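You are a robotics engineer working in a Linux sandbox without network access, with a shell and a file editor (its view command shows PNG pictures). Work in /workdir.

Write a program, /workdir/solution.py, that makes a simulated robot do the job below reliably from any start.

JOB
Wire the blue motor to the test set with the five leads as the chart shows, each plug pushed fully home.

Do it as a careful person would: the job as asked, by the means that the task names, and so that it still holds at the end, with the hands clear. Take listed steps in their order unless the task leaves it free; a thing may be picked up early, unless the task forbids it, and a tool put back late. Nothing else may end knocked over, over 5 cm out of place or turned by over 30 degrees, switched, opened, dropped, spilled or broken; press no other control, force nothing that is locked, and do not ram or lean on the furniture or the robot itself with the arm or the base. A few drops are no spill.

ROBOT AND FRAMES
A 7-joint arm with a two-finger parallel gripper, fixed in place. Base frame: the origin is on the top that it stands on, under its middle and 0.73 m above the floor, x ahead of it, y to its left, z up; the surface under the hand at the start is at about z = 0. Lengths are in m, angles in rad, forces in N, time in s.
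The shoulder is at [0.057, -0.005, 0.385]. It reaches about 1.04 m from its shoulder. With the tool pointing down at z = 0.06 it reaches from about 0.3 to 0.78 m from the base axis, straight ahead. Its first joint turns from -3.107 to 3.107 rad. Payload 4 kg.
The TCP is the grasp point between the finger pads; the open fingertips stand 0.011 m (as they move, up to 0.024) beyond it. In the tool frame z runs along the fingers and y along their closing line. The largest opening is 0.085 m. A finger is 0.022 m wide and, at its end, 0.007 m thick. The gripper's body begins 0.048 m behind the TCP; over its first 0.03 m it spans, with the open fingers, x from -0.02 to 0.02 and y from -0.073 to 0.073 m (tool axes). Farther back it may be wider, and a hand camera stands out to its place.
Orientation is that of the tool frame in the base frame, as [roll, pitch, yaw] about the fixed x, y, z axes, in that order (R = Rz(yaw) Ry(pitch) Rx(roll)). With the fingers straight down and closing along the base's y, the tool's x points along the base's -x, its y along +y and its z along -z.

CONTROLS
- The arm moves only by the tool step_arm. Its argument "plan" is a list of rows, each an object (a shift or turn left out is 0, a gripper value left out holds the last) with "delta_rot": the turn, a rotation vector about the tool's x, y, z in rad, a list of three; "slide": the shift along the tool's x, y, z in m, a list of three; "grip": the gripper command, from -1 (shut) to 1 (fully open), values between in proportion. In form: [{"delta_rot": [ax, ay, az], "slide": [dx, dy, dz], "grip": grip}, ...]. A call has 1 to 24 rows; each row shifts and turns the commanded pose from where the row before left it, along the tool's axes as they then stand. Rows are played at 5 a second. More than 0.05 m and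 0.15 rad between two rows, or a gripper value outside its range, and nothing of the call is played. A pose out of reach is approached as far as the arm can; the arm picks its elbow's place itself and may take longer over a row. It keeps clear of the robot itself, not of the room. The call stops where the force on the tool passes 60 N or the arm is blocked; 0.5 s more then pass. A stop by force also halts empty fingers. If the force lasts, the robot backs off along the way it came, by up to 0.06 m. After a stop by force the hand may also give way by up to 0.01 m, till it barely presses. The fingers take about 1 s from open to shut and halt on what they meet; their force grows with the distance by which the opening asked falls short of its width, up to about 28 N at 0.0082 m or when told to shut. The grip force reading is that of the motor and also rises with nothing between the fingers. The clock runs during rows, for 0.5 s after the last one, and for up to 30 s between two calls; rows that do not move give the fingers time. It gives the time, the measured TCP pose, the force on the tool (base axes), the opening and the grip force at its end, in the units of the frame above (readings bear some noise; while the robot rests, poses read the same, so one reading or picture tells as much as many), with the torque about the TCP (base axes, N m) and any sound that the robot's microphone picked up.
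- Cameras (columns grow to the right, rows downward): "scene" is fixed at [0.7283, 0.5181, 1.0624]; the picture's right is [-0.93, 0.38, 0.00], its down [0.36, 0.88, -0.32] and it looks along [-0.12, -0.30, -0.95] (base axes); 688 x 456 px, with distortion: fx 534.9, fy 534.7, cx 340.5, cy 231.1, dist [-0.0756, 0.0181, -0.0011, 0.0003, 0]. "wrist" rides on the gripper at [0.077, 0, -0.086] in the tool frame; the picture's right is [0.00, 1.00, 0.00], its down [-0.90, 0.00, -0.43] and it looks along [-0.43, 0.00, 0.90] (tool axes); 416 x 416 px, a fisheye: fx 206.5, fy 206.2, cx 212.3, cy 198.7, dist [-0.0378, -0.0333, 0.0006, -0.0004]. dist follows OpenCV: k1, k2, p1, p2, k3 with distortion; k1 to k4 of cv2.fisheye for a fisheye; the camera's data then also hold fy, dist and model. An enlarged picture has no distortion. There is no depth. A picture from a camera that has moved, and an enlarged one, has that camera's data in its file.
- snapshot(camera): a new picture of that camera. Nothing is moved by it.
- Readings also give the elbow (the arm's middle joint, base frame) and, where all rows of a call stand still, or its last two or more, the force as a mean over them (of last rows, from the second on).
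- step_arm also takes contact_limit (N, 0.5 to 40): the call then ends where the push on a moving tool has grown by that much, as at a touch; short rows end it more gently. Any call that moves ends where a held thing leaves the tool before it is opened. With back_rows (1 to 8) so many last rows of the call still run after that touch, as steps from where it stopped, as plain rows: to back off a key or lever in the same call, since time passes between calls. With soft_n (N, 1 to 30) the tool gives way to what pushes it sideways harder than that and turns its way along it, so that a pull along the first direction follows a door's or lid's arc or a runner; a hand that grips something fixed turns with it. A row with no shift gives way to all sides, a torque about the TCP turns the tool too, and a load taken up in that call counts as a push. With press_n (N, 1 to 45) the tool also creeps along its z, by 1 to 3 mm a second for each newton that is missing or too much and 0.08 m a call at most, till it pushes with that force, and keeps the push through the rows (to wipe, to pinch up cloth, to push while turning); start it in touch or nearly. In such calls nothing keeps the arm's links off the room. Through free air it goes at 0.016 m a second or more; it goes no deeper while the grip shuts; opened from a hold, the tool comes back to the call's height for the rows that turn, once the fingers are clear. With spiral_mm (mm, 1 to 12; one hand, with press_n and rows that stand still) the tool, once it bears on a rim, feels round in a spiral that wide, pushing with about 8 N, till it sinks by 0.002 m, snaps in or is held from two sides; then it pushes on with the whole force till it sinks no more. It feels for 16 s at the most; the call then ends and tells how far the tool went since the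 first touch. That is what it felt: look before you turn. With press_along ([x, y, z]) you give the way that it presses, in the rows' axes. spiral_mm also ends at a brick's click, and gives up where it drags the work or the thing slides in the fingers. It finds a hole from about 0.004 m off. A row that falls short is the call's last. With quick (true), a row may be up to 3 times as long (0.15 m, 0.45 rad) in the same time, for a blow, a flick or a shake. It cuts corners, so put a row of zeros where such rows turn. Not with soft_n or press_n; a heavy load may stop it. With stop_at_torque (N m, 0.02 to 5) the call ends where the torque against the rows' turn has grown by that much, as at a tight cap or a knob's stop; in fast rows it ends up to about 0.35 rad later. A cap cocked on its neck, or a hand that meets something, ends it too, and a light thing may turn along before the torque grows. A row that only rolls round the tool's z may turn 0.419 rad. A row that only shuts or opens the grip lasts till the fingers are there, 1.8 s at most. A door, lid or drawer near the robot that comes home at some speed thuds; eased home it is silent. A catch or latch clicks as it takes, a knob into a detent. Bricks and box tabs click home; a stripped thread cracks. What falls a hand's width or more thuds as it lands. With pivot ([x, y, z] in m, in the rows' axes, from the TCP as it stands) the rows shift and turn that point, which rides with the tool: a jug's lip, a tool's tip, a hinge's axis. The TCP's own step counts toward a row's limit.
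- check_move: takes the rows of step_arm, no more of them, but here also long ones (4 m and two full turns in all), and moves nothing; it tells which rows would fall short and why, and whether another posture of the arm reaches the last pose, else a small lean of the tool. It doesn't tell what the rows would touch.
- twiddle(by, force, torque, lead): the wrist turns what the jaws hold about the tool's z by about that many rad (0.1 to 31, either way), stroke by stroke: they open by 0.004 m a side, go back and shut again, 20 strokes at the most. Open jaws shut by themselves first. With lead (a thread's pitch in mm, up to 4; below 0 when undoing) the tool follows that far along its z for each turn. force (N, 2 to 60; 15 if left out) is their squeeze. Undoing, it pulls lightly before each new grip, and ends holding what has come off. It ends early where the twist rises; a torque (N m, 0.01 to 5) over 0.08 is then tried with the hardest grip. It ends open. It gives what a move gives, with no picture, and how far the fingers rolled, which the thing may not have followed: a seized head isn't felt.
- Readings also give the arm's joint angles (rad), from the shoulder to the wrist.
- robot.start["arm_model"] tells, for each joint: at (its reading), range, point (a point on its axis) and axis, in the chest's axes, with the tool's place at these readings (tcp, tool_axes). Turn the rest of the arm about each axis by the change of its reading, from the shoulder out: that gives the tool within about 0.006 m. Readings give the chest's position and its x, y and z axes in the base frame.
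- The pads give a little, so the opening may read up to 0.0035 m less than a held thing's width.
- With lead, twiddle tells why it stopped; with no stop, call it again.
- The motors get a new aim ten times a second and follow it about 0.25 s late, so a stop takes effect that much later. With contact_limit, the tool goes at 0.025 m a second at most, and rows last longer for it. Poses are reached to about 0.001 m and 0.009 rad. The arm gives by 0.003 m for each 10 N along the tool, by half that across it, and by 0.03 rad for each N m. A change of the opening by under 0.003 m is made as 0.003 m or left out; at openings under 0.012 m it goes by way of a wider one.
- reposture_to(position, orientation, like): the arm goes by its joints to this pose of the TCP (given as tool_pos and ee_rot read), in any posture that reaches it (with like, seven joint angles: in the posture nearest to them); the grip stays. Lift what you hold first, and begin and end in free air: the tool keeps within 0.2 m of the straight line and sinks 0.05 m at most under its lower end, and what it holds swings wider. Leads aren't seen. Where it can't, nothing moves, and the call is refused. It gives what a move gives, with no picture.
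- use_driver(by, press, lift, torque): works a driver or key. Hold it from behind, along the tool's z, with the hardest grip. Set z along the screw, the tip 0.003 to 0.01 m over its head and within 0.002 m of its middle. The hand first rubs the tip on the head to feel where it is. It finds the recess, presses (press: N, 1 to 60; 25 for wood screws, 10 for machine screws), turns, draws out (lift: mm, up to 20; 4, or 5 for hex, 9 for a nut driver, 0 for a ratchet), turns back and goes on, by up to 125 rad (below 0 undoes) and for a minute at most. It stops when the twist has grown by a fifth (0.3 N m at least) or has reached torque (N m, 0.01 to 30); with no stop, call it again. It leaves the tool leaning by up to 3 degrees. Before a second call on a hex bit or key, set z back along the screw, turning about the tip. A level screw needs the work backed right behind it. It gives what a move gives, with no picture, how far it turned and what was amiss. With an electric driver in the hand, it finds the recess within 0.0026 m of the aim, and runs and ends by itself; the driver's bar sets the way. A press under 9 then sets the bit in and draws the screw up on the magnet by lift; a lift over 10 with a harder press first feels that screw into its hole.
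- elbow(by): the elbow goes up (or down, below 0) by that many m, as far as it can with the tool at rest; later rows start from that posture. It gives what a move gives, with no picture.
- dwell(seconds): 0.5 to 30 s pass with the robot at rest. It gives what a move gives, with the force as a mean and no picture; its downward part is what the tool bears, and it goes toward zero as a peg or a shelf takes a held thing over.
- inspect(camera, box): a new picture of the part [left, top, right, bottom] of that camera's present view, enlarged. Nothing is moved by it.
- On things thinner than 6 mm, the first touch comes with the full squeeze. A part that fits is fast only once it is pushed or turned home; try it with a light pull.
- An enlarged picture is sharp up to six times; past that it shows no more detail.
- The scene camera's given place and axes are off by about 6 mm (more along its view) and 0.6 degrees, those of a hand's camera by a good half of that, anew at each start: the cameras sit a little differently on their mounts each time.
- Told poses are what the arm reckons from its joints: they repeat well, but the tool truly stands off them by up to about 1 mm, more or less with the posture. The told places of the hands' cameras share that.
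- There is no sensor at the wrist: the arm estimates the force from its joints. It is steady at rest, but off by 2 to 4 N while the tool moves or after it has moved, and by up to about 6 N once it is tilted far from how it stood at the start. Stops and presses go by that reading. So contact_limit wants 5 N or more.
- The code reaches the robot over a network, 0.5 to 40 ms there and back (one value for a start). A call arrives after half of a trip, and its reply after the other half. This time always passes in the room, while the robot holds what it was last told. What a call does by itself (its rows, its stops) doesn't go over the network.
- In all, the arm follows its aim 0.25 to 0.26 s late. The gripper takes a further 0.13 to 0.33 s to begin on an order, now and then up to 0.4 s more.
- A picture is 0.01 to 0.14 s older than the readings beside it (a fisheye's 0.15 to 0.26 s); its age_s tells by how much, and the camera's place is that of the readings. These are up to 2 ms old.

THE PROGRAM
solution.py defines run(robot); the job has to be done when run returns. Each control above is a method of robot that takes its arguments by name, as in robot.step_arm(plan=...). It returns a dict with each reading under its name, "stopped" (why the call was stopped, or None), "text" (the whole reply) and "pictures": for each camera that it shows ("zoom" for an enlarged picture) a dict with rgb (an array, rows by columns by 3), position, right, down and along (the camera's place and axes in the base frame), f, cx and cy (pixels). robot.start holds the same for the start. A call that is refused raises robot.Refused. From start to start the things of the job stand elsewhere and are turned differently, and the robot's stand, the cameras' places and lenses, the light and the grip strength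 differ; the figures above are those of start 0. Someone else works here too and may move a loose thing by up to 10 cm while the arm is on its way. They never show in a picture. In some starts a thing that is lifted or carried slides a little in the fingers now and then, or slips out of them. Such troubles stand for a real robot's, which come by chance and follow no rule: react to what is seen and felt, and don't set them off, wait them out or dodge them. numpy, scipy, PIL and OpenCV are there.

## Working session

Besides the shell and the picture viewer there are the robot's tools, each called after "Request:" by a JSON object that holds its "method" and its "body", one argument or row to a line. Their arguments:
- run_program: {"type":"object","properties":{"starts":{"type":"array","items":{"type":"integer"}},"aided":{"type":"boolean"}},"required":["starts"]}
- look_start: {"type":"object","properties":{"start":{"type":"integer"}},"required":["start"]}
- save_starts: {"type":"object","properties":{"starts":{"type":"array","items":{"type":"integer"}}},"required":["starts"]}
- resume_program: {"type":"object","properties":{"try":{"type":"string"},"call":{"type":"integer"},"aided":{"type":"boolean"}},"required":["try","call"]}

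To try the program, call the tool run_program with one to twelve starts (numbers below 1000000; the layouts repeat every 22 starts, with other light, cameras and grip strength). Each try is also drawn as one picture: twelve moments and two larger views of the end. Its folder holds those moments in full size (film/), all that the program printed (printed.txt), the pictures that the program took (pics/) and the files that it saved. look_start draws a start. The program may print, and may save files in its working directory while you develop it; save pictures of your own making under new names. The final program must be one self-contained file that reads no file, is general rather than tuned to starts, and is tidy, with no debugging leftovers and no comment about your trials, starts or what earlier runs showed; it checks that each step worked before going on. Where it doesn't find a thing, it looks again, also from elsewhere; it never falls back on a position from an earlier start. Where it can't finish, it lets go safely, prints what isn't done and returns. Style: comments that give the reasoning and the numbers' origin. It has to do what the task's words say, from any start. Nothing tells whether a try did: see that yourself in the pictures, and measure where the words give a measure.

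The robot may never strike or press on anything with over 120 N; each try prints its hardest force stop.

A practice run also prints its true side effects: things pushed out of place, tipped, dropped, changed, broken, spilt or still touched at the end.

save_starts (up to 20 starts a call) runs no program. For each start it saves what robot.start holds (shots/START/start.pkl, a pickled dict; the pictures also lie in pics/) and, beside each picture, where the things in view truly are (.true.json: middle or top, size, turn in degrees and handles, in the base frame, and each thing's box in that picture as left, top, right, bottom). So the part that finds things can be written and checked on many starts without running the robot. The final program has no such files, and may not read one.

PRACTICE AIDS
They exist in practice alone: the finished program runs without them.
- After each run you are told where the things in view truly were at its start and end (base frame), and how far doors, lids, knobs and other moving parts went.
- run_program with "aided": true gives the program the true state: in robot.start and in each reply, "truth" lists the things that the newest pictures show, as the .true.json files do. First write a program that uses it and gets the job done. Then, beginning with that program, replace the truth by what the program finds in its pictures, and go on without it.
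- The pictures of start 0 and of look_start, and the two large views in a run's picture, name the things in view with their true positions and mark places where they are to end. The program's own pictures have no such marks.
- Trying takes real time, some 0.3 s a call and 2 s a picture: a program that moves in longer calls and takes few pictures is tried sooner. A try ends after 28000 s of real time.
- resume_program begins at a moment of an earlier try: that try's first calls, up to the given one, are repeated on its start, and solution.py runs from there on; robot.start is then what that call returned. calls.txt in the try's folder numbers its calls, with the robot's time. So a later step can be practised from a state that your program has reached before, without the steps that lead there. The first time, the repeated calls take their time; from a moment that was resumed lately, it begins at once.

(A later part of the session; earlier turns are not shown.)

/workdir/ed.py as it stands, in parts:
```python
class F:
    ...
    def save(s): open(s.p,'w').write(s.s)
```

View /workdir/runs/068_start124/film.png

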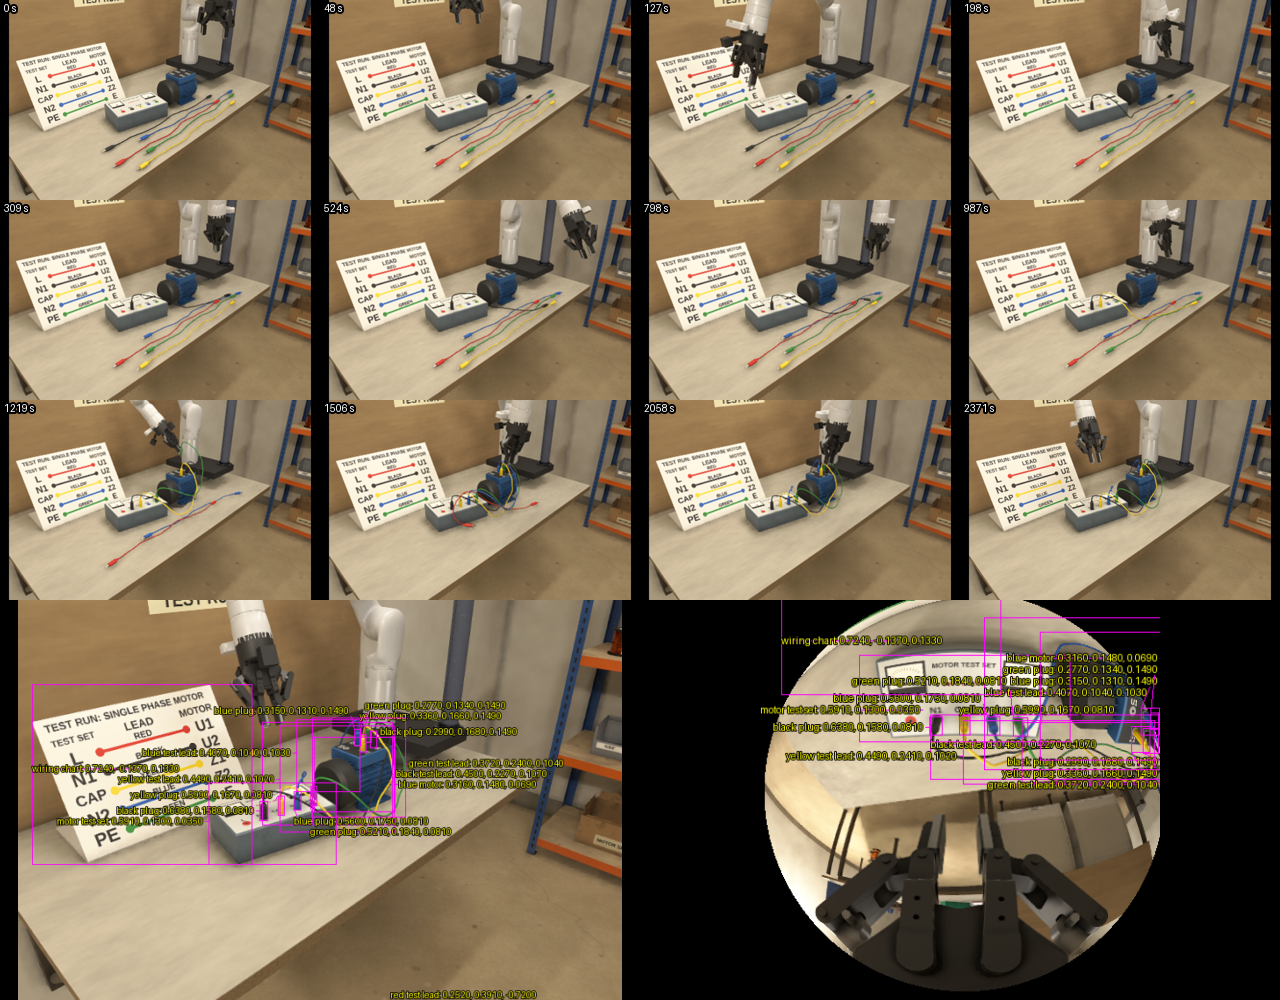

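```bash
cd /workdir; wc -l runs/068_start124/calls.txt; awk '{print}' runs/068_start124/calls.txt | sed -n 1,5p | cut -c1-200; ls runs/068_start124/pics | head -400 | tr '\n' ' '; cat pics2.py
```

```text
1553 runs/068_start124/calls.txt
1 7.2 s reposture_to
2 10.3 s reposture_to
3 13.5 s reposture_to
4 15.2 s reposture_to
5 15.2 s check_move
000_scene.json 000_scene.png 000_wrist.json 000_wrist.png 011_wrist.json 011_wrist.png 018_wrist.json 018_wrist.png 024_zoom.json 024_zoom.png 034_zoom.json 034_zoom.png 042_zoom.json 042_zoom.png 052_zoom.json 052_zoom.png 060_zoom.json 060_zoom.png 070_zoom.json 070_zoom.png 082_zoom.json 082_zoom.png 096_wrist.json 096_wrist.png 1017_wrist.json 1017_wrist.png 1018_zoom.json 1018_zoom.png 1030_zoom.json 1030_zoom.png 1042_zoom.json 1042_zoom.png 1043_zoom.json 1043_zoom.png 104_wrist.json 104_wrist.png 1066_wrist.json 1066_wrist.png 1067_zoom.json 1067_zoom.png 1076_wrist.json 1076_wrist.png 1077_zoom.json 1077_zoom.png 1085_wrist.json 1085_wrist.png 1086_zoom.json 1086_zoom.png 1099_zoom.json 1099_zoom.png 1114_zoom.json 1114_zoom.png 1115_zoom.json 1115_zoom.png 1137_wrist.json 1137_wrist.png 1138_zoom.json 1138_zoom.png 1146_wrist.json 1146_wrist.png 1147_zoom.json 1147_zoom.png 114_wrist.json 114_wrist.png 115_zoom.json 115_zoom.png 1183_wrist.json 1183_wrist.png 1184_zoom.json 1184_zoom.png 1197_zoom.json 1197_zoom.png 1214_zoom.json 1214_zoom.png 1220_zoom.json 1220_zoom.png 1221_zoom.json 1221_zoom.png 1238_wrist.json 1238_wrist.png 1246_wrist.json 1246_wrist.png 124_zoom.json 124_zoom.png 1255_wrist.json 1255_wrist.png 1264_wrist.json 1264_wrist.png 1274_wrist.json 1274_wrist.png 1283_wrist.json 1283_wrist.png 1290_wrist.json 1290_wrist.png 1297_wrist.json 1297_wrist.png 1305_wrist.json 1305_wrist.png 1314_wrist.json 1314_wrist.png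 1323_wrist.json 1323_wrist.png 1334_wrist.json 1334_wrist.png 1346_wrist.json 1346_wrist.png 1355_wrist.json 1355_wrist.png 1364_wrist.json 1364_wrist.png 1374_zoom.json 1374_zoom.png 1381_zoom.json 1381_zoom.png 1392_wrist.json 1392_wrist.png 1401_wrist.json 1401_wrist.png 1409_wrist.json 1409_wrist.png 1416_wrist.json 1416_wrist.png 1424_wrist.json 1424_wrist.png 1433_wrist.json 1433_wrist.png 143_zoom.json 143_zoom.png 1442_wrist.json 1442_wrist.png 1453_wrist.json 1453_wrist.png 1464_wrist.json 1464_wrist.png 1474_wrist.json 1474_wrist.png 1483_wrist.json 1483_wrist.png 1492_wrist.json 1492_wrist.png 1499_wrist.json 1499_wrist.png 1506_wrist.json 1506_wrist.png 1515_wrist.json 1515_wrist.png 151_zoom.json 151_zoom.png 1524_wrist.json 1524_wrist.png 152_zoom.json 152_zoom.png 1533_wrist.json 1533_wrist.png 1544_wrist.json 1544_wrist.png 1555_wrist.json 1555_wrist.png 1565_wrist.json 1565_wrist.png 1574_wrist.json 1574_wrist.png 1583_wrist.json 1583_wrist.png 1590_wrist.json 1590_wrist.png 1597_wrist.json 1597_wrist.png 1606_wrist.json 1606_wrist.png 1615_wrist.json 1615_wrist.png 1622_zoom.json 1622_zoom.png 1629_zoom.json 1629_zoom.png 187_wrist.json 187_wrist.png 188_zoom.json 188_zoom.png 203_zoom.json 203_zoom.png 218_zoom.json 218_zoom.png 224_zoom.json 224_zoom.png 229_zoom.json 229_zoom.png 234_zoom.json 234_zoom.png 240_zoom.json 240_zoom.png 255_wrist.json 255_wrist.png 256_zoom.json 256_zoom.png 277_wrist.json 277_wrist.png 278_zoom.json 278_zoom.png 287_zoom.json 287_zoom.png 303_wrist.json 303_wrist.png 315_wrist.json 315_wrist.png 325_zoom.json 325_zoom.png 337_zoom.json 337_zoom.png 357_wrist.json 357_wrist.png 358_zoom.json 358_zoom.png 365_zoom.json 365_zoom.png 385_wrist.json 385_wrist.png 386_zoom.json 386_zoom.png 405_zoom.json 405_zoom.png 422_wrist.json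 422_wrist.png 423_zoom.json 423_zoom.png 437_zoom.json 437_zoom.png 489_wrist.json 489_wrist.png 497_wrist.json 497_wrist.png 498_zoom.json 498_zoom.png 507_zoom.json 507_zoom.png 520_zoom.json 520_zoom.png 525_zoom.json 525_zoom.png 533_zoom.json 533_zoom.png 534_zoom.json 534_zoom.png 554_wrist.json 554_wrist.png 555_zoom.json 555_zoom.png 565_zoom.json 565_zoom.png 585_wrist.json 585_wrist.png 586_zoom.json 586_zoom.png 597_zoom.json 597_zoom.png 615_zoom.json 615_zoom.png 620_zoom.json 620_zoom.png 625_zoom.json 625_zoom.png 630_zoom.json 630_zoom.png 638_zoom.json 638_zoom.png 639_zoom.json 639_zoom.png 664_wrist.json 664_wrist.png 665_zoom.json 665_zoom.png 677_zoom.json 677_zoom.png 691_zoom.json 691_zoom.png 692_zoom.json 692_zoom.png 713_wrist.json 713_wrist.png 714_zoom.json 714_zoom.png 725_zoom.json 725_zoom.png 740_wrist.json 740_wrist.png 741_zoom.json 741_zoom.png 752_zoom.json 752_zoom.png 764_zoom.json 764_zoom.png 765_zoom.json 765_zoom.png 790_wrist.json 790_wrist.png 791_zoom.json 791_zoom.png 802_zoom.json 802_zoom.png 816_zoom.json 816_zoom.png 817_zoom.json 817_zoom.png 838_wrist.json 838_wrist.png 839_zoom.json 839_zoom.png 850_zoom.json 850_zoom.png 866_zoom.json 866_zoom.png 867_zoom.json 867_zoom.png 888_wrist.json 888_wrist.png 889_zoom.json 889_zoom.png 900_zoom.json 900_zoom.png 925_wrist.json 925_wrist.png 926_zoom.json 926_zoom.png 933_zoom.json 933_zoom.png 954_wrist.json 954_wrist.png 955_zoom.json 955_zoom.png 963_zoom.json 963_zoom.png 976_zoom.json 976_zoom.png 983_zoom.json 983_zoom.png 984_zoom.json 984_zoom.png import sys,glob
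from PIL import Image
fs=sorted(glob.glob(f'/workdir/runs/{sys.argv[1]}/pics/*.png'),key=lambda f:int(f.split('/')[-1].split('_')[0]))
if len(sys.argv)>2: fs=fs[slice(*[int(x) if x else None for x in sys.argv[2].split(':')])]
W,H=400,270
m=Image.new('RGB',(4*W,H*((len(fs)+3)//4)))
for i,f in enumerate(fs):
    x=Image.open(f);x.thumbnail((W,H));m.paste(x,(W*(i%4),H*(i//4)))
m.save('/workdir/v/m.png')
```

```bash
cd /workdir; sed -n '985,1260p' runs/068_start124/calls.txt | grep -v check_move | awk '{printf "%s:%s:%s  ", $1,$2,$4} END {print ""}' | cut -c1-6000; python - <<'E'
import glob
from PIL import Image, ImageDraw
fs=sorted(glob.glob('/workdir/runs/068_start124/pics/*.png'),key=lambda f:int(f.split('/')[-1].split('_')[0]))
fs=[f for f in fs if 950<=int(f.split('/')[-1].split('_')[0])<=1250]
W,H=400,300
m=Image.new('RGB',(5*W,H*((len(fs)+4)//5)))
for i,f in enumerate(fs):
    x=Image.open(f).convert('RGB');x.thumbnail((W,H));ImageDraw.Draw(x).text((4,4),f.split('/')[-1],fill=(255,255,0));m.paste(x,(W*(i%5),H*(i//5)))
m.save('/workdir/v/m.png');print(len(fs))
E
```

```text
985:1474.1:step_arm  986:1475.0:step_arm  987:1476.1:step_arm  988:1479.4:reposture_to  989:1482.6:reposture_to  990:1485.7:reposture_to  991:1489.0:reposture_to  992:1492.1:reposture_to  993:1495.1:reposture_to  995:1495.8:step_arm  996:1496.5:step_arm  997:1497.5:dwell  998:1497.5:snapshot  999:1498.3:inspect  1000:1501.6:reposture_to  1001:1504.7:reposture_to  1002:1506.3:reposture_to  1004:1507.0:step_arm  1005:1507.8:step_arm  1006:1508.8:dwell  1007:1508.8:snapshot  1008:1509.5:inspect  1009:1513.0:reposture_to  1010:1516.2:reposture_to  1011:1517.9:reposture_to  1013:1518.6:step_arm  1014:1519.3:step_arm  1015:1520.3:dwell  1016:1520.3:snapshot  1017:1521.1:inspect  1018:1526.0:reposture_to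  1019:1529.2:reposture_to  1020:1532.3:reposture_to  1021:1535.4:reposture_to  1022:1538.6:reposture_to  1023:1541.7:reposture_to  1025:1542.4:step_arm  1026:1543.5:step_arm  1027:1545.1:step_arm  1028:1545.8:step_arm  1029:1546.8:dwell  1030:1546.8:inspect  1031:1548.2:step_arm  1032:1549.0:step_arm  1033:1549.7:step_arm  1034:1550.4:step_arm  1035:1551.1:step_arm  1036:1551.8:step_arm  1037:1553.7:step_arm  1038:1555.0:step_arm  1039:1557.1:step_arm  1040:1559.2:step_arm  1041:1561.3:step_arm  1042:1563.4:step_arm  1043:1564.2:step_arm  1044:1565.2:dwell  1045:1565.2:inspect  1046:1565.2:inspect  1047:1568.9:step_arm  1048:1571.1:step_arm  1049:1571.8:step_arm  1050:1573.3:step_arm  1051:1576.5:step_arm  1052:1577.6:step_arm  1053:1578.7:step_arm  1054:1579.6:step_arm  1055:1580.5:step_arm  1056:1581.8:step_arm  1057:1585.1:reposture_to  1058:1588.3:reposture_to  1059:1591.4:reposture_to  1060:1594.7:reposture_to  1061:1597.7:reposture_to  1062:1600.8:reposture_to  1064:1601.5:step_arm  1065:1602.2:step_arm  1066:1603.2:dwell  1067:1603.2:snapshot  1068:1604.0:inspect  1069:1607.4:reposture_to  1070:1610.4:reposture_to  1071:1612.1:reposture_to  1073:1612.8:step_arm  1074:1613.5:step_arm  1075:1614.5:dwell  1076:1614.5:snapshot  1077:1615.3:inspect  1078:1631.7:reposture_to  1079:1634.8:reposture_to  1080:1638.0:reposture_to  1082:1638.7:step_arm  1083:1639.4:step_arm  1084:1640.3:step_arm  1085:1642.5:step_arm  1086:1643.6:step_arm  1087:1644.5:step_arm  1088:1647.0:step_arm  1089:1652.3:step_arm  1090:1657.7:step_arm  1091:1663.0:step_arm  1092:1668.3:step_arm  1093:1671.6:step_arm  1094:1674.2:step_arm  1095:1676.7:step_arm  1096:1679.3:step_arm  1097:1681.8:step_arm  1098:1682.5:step_arm  1099:1683.9:step_arm  1100:1685.0:step_arm  1101:1686.0:step_arm  1102:1687.7:step_arm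  1103:1688.5:step_arm  1104:1692.0:reposture_to  1105:1695.2:reposture_to  1106:1698.4:reposture_to  1107:1701.6:reposture_to  1109:1702.3:step_arm  1110:1703.0:step_arm  1111:1704.0:dwell  1112:1704.1:snapshot  1113:1704.9:inspect  1114:1720.8:reposture_to  1115:1724.0:reposture_to  1116:1726.9:reposture_to  1117:1730.2:reposture_to  1118:1733.3:reposture_to  1119:1736.4:reposture_to  1121:1737.1:step_arm  1122:1738.2:step_arm  1123:1739.9:step_arm  1124:1740.6:step_arm  1125:1741.6:dwell  1126:1741.6:inspect  1127:1743.0:step_arm  1128:1743.7:step_arm  1129:1744.4:step_arm  1130:1746.1:step_arm  1131:1747.4:step_arm  1132:1749.5:step_arm  1133:1751.7:step_arm  1134:1753.9:step_arm  1135:1755.4:step_arm  1136:1756.3:step_arm  1137:1757.7:step_arm  1138:1759.2:step_arm  1139:1760.5:step_arm  1140:1761.7:step_arm  1141:1763.3:step_arm  1142:1763.3:inspect  1143:1766.0:step_arm  1144:1768.1:step_arm  1145:1770.2:step_arm  1146:1772.2:step_arm  1147:1773.2:dwell  1148:1773.2:inspect  1149:1773.2:inspect  1150:1779.1:step_arm  1151:1784.5:step_arm  1152:1789.8:step_arm  1153:1795.2:step_arm  1154:1800.5:step_arm  1155:1803.2:step_arm  1156:1804.2:step_arm  1157:1805.3:step_arm  1158:1806.2:step_arm  1159:1807.9:step_arm  1160:1808.8:step_arm  1162:1810.3:step_arm  1163:1811.0:step_arm  1164:1811.7:step_arm  1165:1812.7:dwell  1166:1812.7:snapshot  1167:1816.6:reposture_to  1168:1819.7:reposture_to  1169:1820.9:reposture_to  1171:1821.6:step_arm  1172:1822.3:step_arm  1173:1823.3:dwell  1174:1823.3:snapshot  1175:1827.4:reposture_to  1176:1830.3:reposture_to  1177:1833.3:reposture_to  1178:1835.0:reposture_to  1180:1835.7:step_arm  1181:1836.4:step_arm  1182:1837.5:dwell  1183:1837.5:snapshot  1185:1840.1:step_arm  1186:1841.6:step_arm  1187:1843.1:step_arm  1188:1844.6:step_arm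  1189:1846.1:step_arm  1190:1846.8:step_arm  1191:1847.8:dwell  1192:1847.8:snapshot  1194:1850.2:step_arm  1195:1851.8:step_arm  1196:1853.3:step_arm  1197:1854.8:step_arm  1198:1856.3:step_arm  1199:1857.0:step_arm  1200:1858.0:dwell  1201:1858.0:snapshot  1203:1860.5:step_arm  1204:1862.1:step_arm  1205:1863.7:step_arm  1206:1865.2:step_arm  1207:1866.7:step_arm  1208:1867.4:step_arm  1209:1868.4:dwell  1210:1868.4:snapshot  1212:1870.8:step_arm  1213:1872.3:step_arm  1214:1873.5:step_arm  1215:1874.2:step_arm  1216:1875.2:dwell  1217:1875.2:snapshot  1219:1877.9:step_arm  1220:1879.4:step_arm  1221:1880.6:step_arm  1222:1881.3:step_arm  1223:1882.3:dwell  1224:1882.3:snapshot  1225:1886.3:reposture_to  1226:1889.6:reposture_to  1227:1892.7:reposture_to  1229:1893.4:step_arm  1230:1894.2:step_arm  1231:1895.2:dwell  1232:1895.2:snapshot  1233:1899.2:reposture_to  1234:1902.3:reposture_to  1235:1905.4:reposture_to  1236:1908.4:reposture_to  1238:1909.2:step_arm  1239:1909.9:step_arm  1240:1910.9:dwell  1241:1910.9:snapshot  1242:1914.9:reposture_to  1243:1918.1:reposture_to  1244:1921.1:reposture_to  1245:1924.3:reposture_to  1247:1925.0:step_arm  1248:1925.7:step_arm  1249:1926.7:dwell  1250:1926.7:snapshot  1251:1930.6:reposture_to  1252:1933.5:reposture_to  1253:1936.5:reposture_to  1254:1939.5:reposture_to  1255:1942.4:reposture_to  1256:1945.3:reposture_to  1258:1946.0:step_arm  1259:1946.7:step_arm  1260:1947.7:dwell  
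32
```

View /workdir/v/m.png

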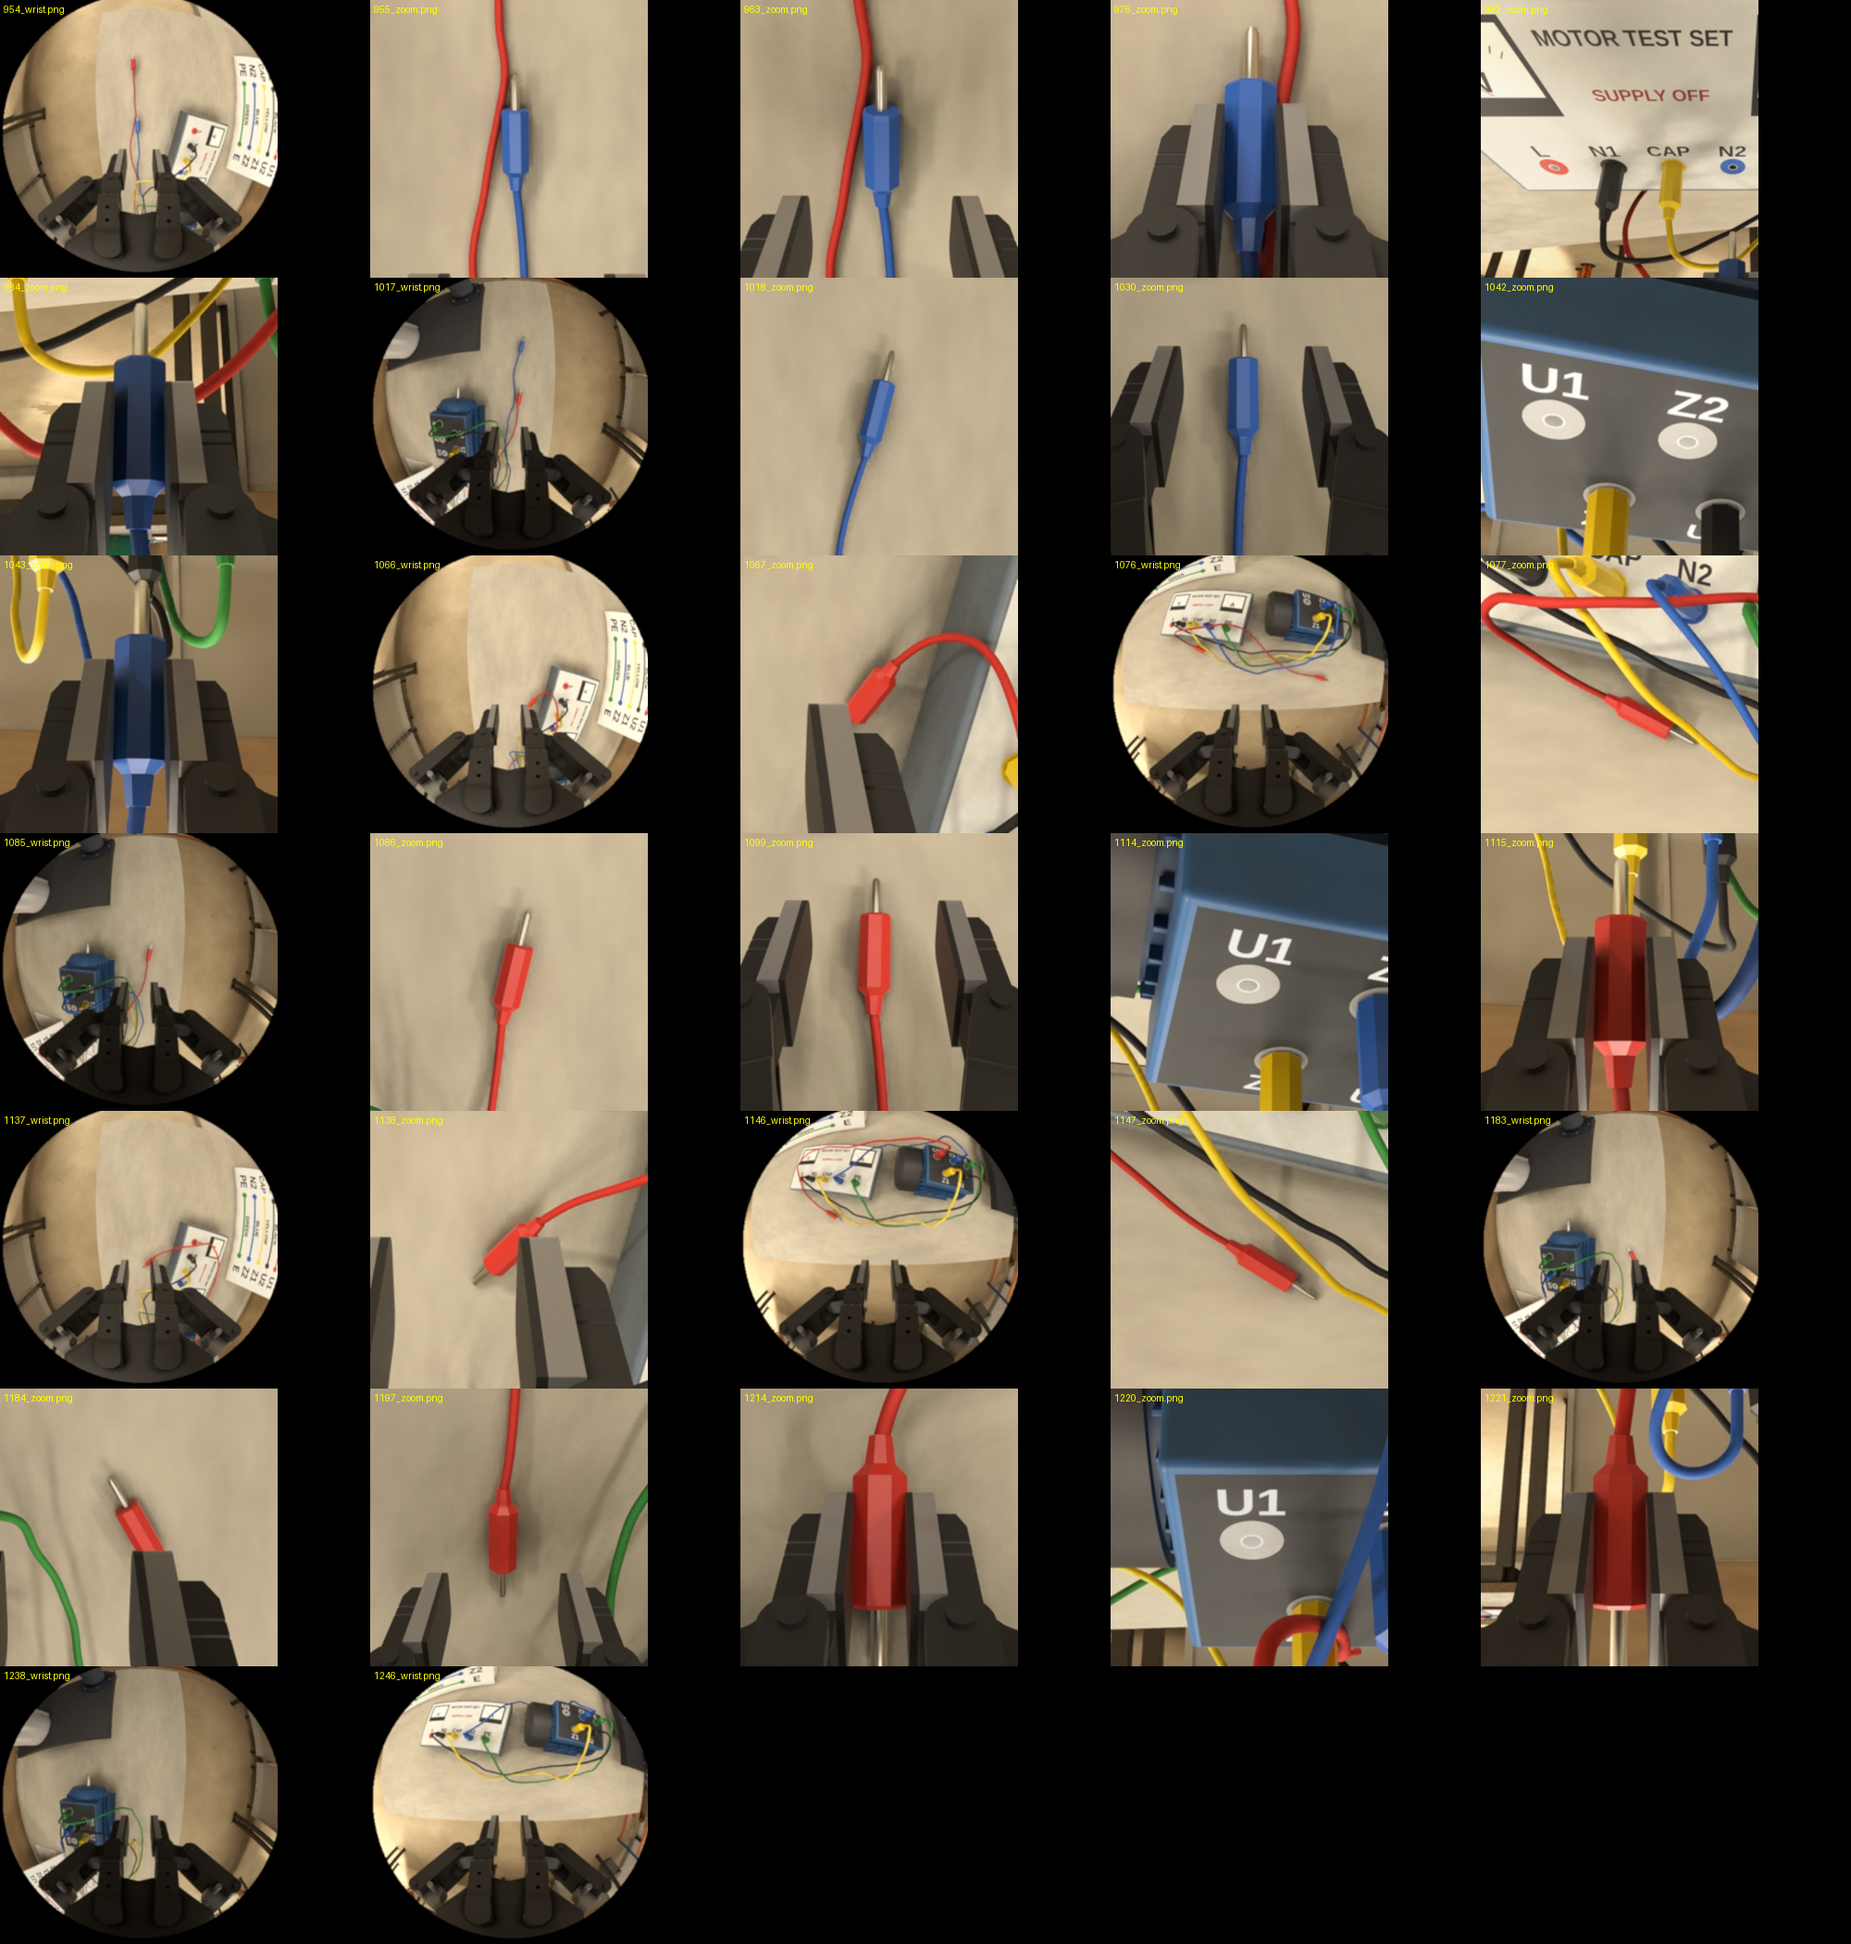

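```bash
cd /workdir; python - <<'E'
from PIL import Image, ImageDraw
names=['1137_wrist','1146_wrist','1183_wrist','1220_zoom','1221_zoom','1238_wrist']
W=640
m=Image.new('RGB',(3*W,2*W))
for i,n in enumerate(names):
    x=Image.open(f'/workdir/runs/068_start124/pics/{n}.png').convert('RGB').resize((W,W),Image.LANCZOS);ImageDraw.Draw(x).text((4,4),n,fill=(255,255,0));m.paste(x,(W*(i%3),W*(i//3)))
m.save('/workdir/v/m.png')
E
wc -l src/*.py; cat src/f_job.py
```

```text
   464 src/a_base.py
   215 src/b_see.py
   276 src/c_plugs.py
   255 src/d_job.py
   668 src/e_job.py
   218 src/f_job.py
  2096 total


# ---------------------------------------------------------------- a lead that runs under a device

# In the motor's frame: where its shaft is gripped, and what it tips over when that is raised:
# the rear edge of its feet and then, from 5.4 degrees on, the rim of its fan cover.
SHAFT, TOE, HEEL = np.array([(-0.105, 0, -0.0785), (0.052, 0, -0.138), (0.105, 0, -0.133)])
OFF_SHAFT = frame((0, 0, -0.028))
TOE_PITCH = rad(5.4)
HIGH_PITCH = rad(16)    # the feet clear a cable by 0.005 m
LOW_PITCH = rad(7.5)    # they just clear the bench, and the fan cover leans less toward the test set
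SWING = rad(48)         # takes all of the front foot behind the line of the motor's axis, or nearly


def about(point, vector):
    return frame(point) @ frame(rotation=turn(vector)) @ frame(-point)


def tipped(pitch, swing):
    """The motor's motion, in its own frame, as its shaft is raised and swung toward the back."""
    on_toes = about(TOE, (0, min(pitch, TOE_PITCH), 0))
    heel, more = apply(on_toes, HEEL), max(0.0, pitch - TOE_PITCH)
    # On its rim it can roll; rolled back till the far foot touches, the near one is twice as high.
    rolled = frame((0, (HEEL - SHAFT)[2] * more, 0)) @ about(SHAFT, (more, 0, 0))
    return about(heel, UP * swing) @ about(heel, (0, more, 0)) @ on_toes @ rolled


class Job(Wiring):
    def pinned(self):
        """The colour of a lead that runs between the motor's feet, where no plug can pass; or None."""
        for plug in self.overlook(*self.lookouts(self.motor)[0]):
            pieces = list(self.overview.cable(plug))
            u, v, _ = apply(inverse(self.motor.pose), (pieces[-1][1] if pieces else plug).pose[:3, 3])
            # A cable that goes round the feet keeps 0.05 m or more from the motor's axis.
            if -0.125 < u < 0 and abs(v) < 0.04:
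                return plug.colour
        return None

    def lifts(self, swing, top):
        """Ways to tip the motor to the pitch `top` and set it down turned by the swing, or else by most of it.

        Each is the turn and the tool's poses.  The motor is too heavy to lift, but its shaft
        end weighs 22 N.  The hand comes from the front, so that one finger lies under the
        shaft, and leans over the motor, away from the robot's stand.
        """
        others = STAND + self.backdrop + self.test_set.boxes() + self.test_set.plug_boxes() + [BENCH]
        # The stand's box is 0.008 m too large; some of that is kept in hand for the way back.
        room = -0.005 if swing > 0 else -0.008
        # Roll toward the front, lean, and the shaft's depth between the pads; all clear the terminal box.
        for part, (roll, lean, depth) in itertools.product((1.0, 0.9, 0.8, 0.7), ((55, 10, 0.02), (52, 10, 0.016))):
            rotation = turn([-rad(roll), 0, 0]) @ hand_rotation(np.pi, rad(lean))
            grip = frame(SHAFT - rotation @ (0, 0, TIP_Z - depth), rotation)
            pitches = [0, TOE_PITCH / 2, *np.linspace(TOE_PITCH, top, 3)]
            stages = [*((pitch, 0) for pitch in pitches), *((top, turned) for turned in np.linspace(0, part * swing, 4)),
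                      *((pitch, part * swing) for pitch in pitches[-2::-1])]
            way = [self.motor.pose @ tipped(*stage) @ grip for stage in stages]
            # Aloft the hand leans farther over the motor, or the wrist would pass too near to the shoulder.
            leaning = frame(rotation=rotation.T @ turn([0, rad(18), 0]) @ rotation)
            first, last = way[0] @ OFF_SHAFT, way[-1] @ OFF_SHAFT
            way = [aloft(first @ leaning), first, *way, last, aloft(last @ leaning)]
            if hand_clearance(others, in_steps(way[0], way, step=0.015), 0.013).min() > room:
                yield way, part * swing

    def swing_motor(self, swing, pitch):
        """Raise the motor by its shaft, turn it about its fan cover, and see where it stands."""
        arm = self.arm
        self.rise()
        arm.open_to(0.028)
        lift = next((lift for lift in self.lifts(swing, pitch) if arm.travel(lift[0], self.obstacles() + [BENCH])), None)
        if not lift:
            raise Trouble("the motor's shaft is out of reach")
        (above, before, grip, *way, _, beyond), turned = lift
        self.debug("lift", np.degrees(turned).round(), np.degrees(np.arccos(-grip[2, 2])).round())
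        arm.move([before])
        if arm.attempt([grip], step=0.005, contact_limit=10):
            arm.open_to(0)
            # The arm sags by 0.012 m under the load, so each stage is aimed from where the last ended.
            for pose in way:
                if arm.gap > 0.008:     # the shaft is 0.012 m thick
                    arm.attempt([pose], step=0.005, angle=0.03)
                    self.debug("stage", np.round((arm.pose[:3, 3] - pose[:3, 3]) * 1000).astype(int), np.round(arm.force).astype(int), arm.gap, arm.reading["stopped"] or "")
            self.debug("set down", arm.force.tolist(), arm.gap)
            arm.open_to(0.028)
            self.motor.pose, above = self.motor.pose @ tipped(0, turned), beyond
            self.test_set.may_have_moved = True     # the fan cover can brush it
        arm.attempt([arm.pose @ OFF_SHAFT, above], step=0.015)
        self.find_again(self.motor)

    def turn_motor(self, yaw, pitch):
        """Turn the motor till its axis has that bearing."""
        for _ in range(3):
            swing = wrap(yaw - bearing(self.motor.pose[:3, 0]))
            self.debug("=====", "turn", np.degrees(swing).round(), self.motor.pose[:3, 3].round(4))
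            if abs(swing) < rad(7):
                return
            self.trouble_in(self.swing_motor, swing, pitch)

    def free_lead(self):
        """If the motor stands over a lead: turn it off that, wire the lead, and turn it back."""
        colour, yaw = self.pinned(), bearing(self.motor.pose[:3, 0])
        if colour:
            self.turn_motor(yaw + SWING, HIGH_PITCH)
            self.wire_lead(colour)
            self.turn_motor(yaw, LOW_PITCH)

    def footing(self):
        return flat_frame(*self.test_set.pose[:2, 3], 0.0, bearing(self.test_set.pose[:3, 0]))

    def shove(self, *shifts):
        """Move the arm's aim through the shifts.  Against a load the tool lags it by 0.001 m for each N."""
        self.arm.attempt([shifted(self.arm.pose, shift) for shift in shifts], step=0.004)
        self.debug("shove", (self.arm.pose[:3, 3] * 1000).round().astype(int), self.arm.force.round().astype(int), (self.arm.reading["stopped"] or "")[:30])

    @contextlib.contextmanager
    def at_wall(self, u, side, lean):
        """Have the shut fingertips high on the test set's front (side 1) or rear (-1) wall."""
        arm, footing = self.arm, self.footing()
        # Tilted into line with the forearm, the hand spares the weak joints of the wrist.
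        rotation = turn([-lean, 0, 0]) @ turn([0, -rad(25), 0]) @ hand_rotation(np.pi / 2, 0)
        tip = rotation @ (-side * PAD_HALF, 0, TIP_Z)
        off, on, beyond = (footing @ frame((u, side * v, 0.053) - tip, rotation) for v in (0.082, 0.07, 0.02))
        self.rise()
        arm.open_to(0)
        if not arm.travel([aloft(off), off, beyond], self.obstacles() + [BENCH]):
            raise Trouble("the test set's wall is out of reach")
        arm.move([off])
        unloaded = arm.force
        arm.attempt([on], step=0.004)
        yield unloaded
        # The lag has to be taken back before the fingers come off the wall.
        outward, end = side * footing[:3, 1], arm.pose[:3, 3]
        for _ in range(6):
            if (arm.pose[:3, 3] - end) @ outward < 0.006:
                self.shove(0.012 * outward - 0.002 * UP)

    def heave_set(self):
        """Slide the test set 0.04 m back with its front raised, so that a cable under it stays behind.

        It is too large to grip and weighs 60 N.  But a finger that rises as it pushes takes 18 N of
        that by friction, which tips it onto its rear edge.  The chart stands 0.07 m behind it.
        """
        along, front = self.footing()[:3, :2].T
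        # The leaning hand gives toward the motor, so it aims a little the other way.
        with self.at_wall(0.014, 1, rad(15)) as unloaded:
            wall = self.arm.pose[:3, 3]
            # The finger holds only under nearly the 29 N that slide the tipped set.
            for _ in range(4):
                lack = 28 - (self.arm.force - unloaded) @ front
                if lack > 2 and (wall - self.arm.pose[:3, 3]) @ front < 0.008:
                    self.shove(-front * 0.0007 * lack)
            self.shove(*(back * (0.2 * along - front) + up * UP for back, up in ((0.003, 0.007), (0.015, 0.019), (0.038, 0.021))))
            self.debug("shot")

    def return_set(self, home):
        """Push the test set forward from behind; a cable under it goes along."""
        offset = inverse(home) @ self.footing()
        # A push at u turns it by about u / 0.008 rad for each metre.
        u = np.clip(0.008 * bearing(offset[:3, 0]) / min(offset[1, 3], -0.005), -0.09, 0.09)
        # It may leap by 0.01 m as it breaks free, so the aim is short.
        shift = apply(home, (u, -0.075, 0)) - apply(self.footing(), (u, -0.07, 0))
        way = shift / np.linalg.norm(shift)
        with self.at_wall(u, -1, 0.0):
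            goal = self.arm.pose[:3, 3] + shift
            for _ in range(10):
                left = (goal - self.arm.pose[:3, 3]) @ way
                if left > 0.003:
                    self.shove(min(left, 0.014) * way + 0.001 * UP)

    def walk_set(self):
        """If the test set stands on a lead: walk it off that, to and fro, and leave it where it stood."""
        home, height = self.footing(), self.test_set.pose[2, 3]
        # A cable under it raises its middle by 0.003 m, and that is measured to 0.001 m.
        if height < SET_HEIGHT + 0.0018:
            return
        heaves = 6
        for _ in range(20):
            ends = apply(inverse(home) @ self.footing(), [(-0.12, 0, 0), (0.12, 0, 0)])
            self.debug("=====", "set", (ends[:, :2] * 1000).round().astype(int).tolist(), (self.test_set.pose[2, 3] * 1000).round(1))
            if ends[:, 1].min() < -0.018:
                self.trouble_in(self.return_set, home)
            elif heaves:
                # Once it has sunk by half of that, no more than a corner is left on the cable.
                heaves = 0 if self.test_set.pose[2, 3] < height - 0.0016 else heaves - 1
                self.trouble_in(self.heave_set)
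            else:
                return
            self.trouble_in(self.find_again, self.test_set)

    def unwired(self):
        return [f"{colour} lead to {socket} of the {device.name}" for colour, sockets in CHART.items()
                for device, socket in zip((self.test_set, self.motor), sockets) if socket not in device.wired]

    def work(self):
        if all(self.trouble_in(self.survey) for _ in range(3)):
            return
        self.walk_set()
        for _ in range(2):
            self.trouble_in(self.free_lead)
            # Lead by lead: a cable that is fast at both ends can't be swept away by the next.
            for colour in CHART:
                self.wire_lead(colour)
            for device in self.devices:
                self.trouble_in(self.check_sockets, device)
            if not self.unwired():
                break
        self.rise()


def run(robot):
    job = Job(robot)
    try:
        job.work()
    except robot.Refused as refusal:
        print("The robot refused a call:", refusal)
        with contextlib.suppress(robot.Refused):
            job.recover()
    for connection in job.unwired():
        print("Not done:", connection)
```

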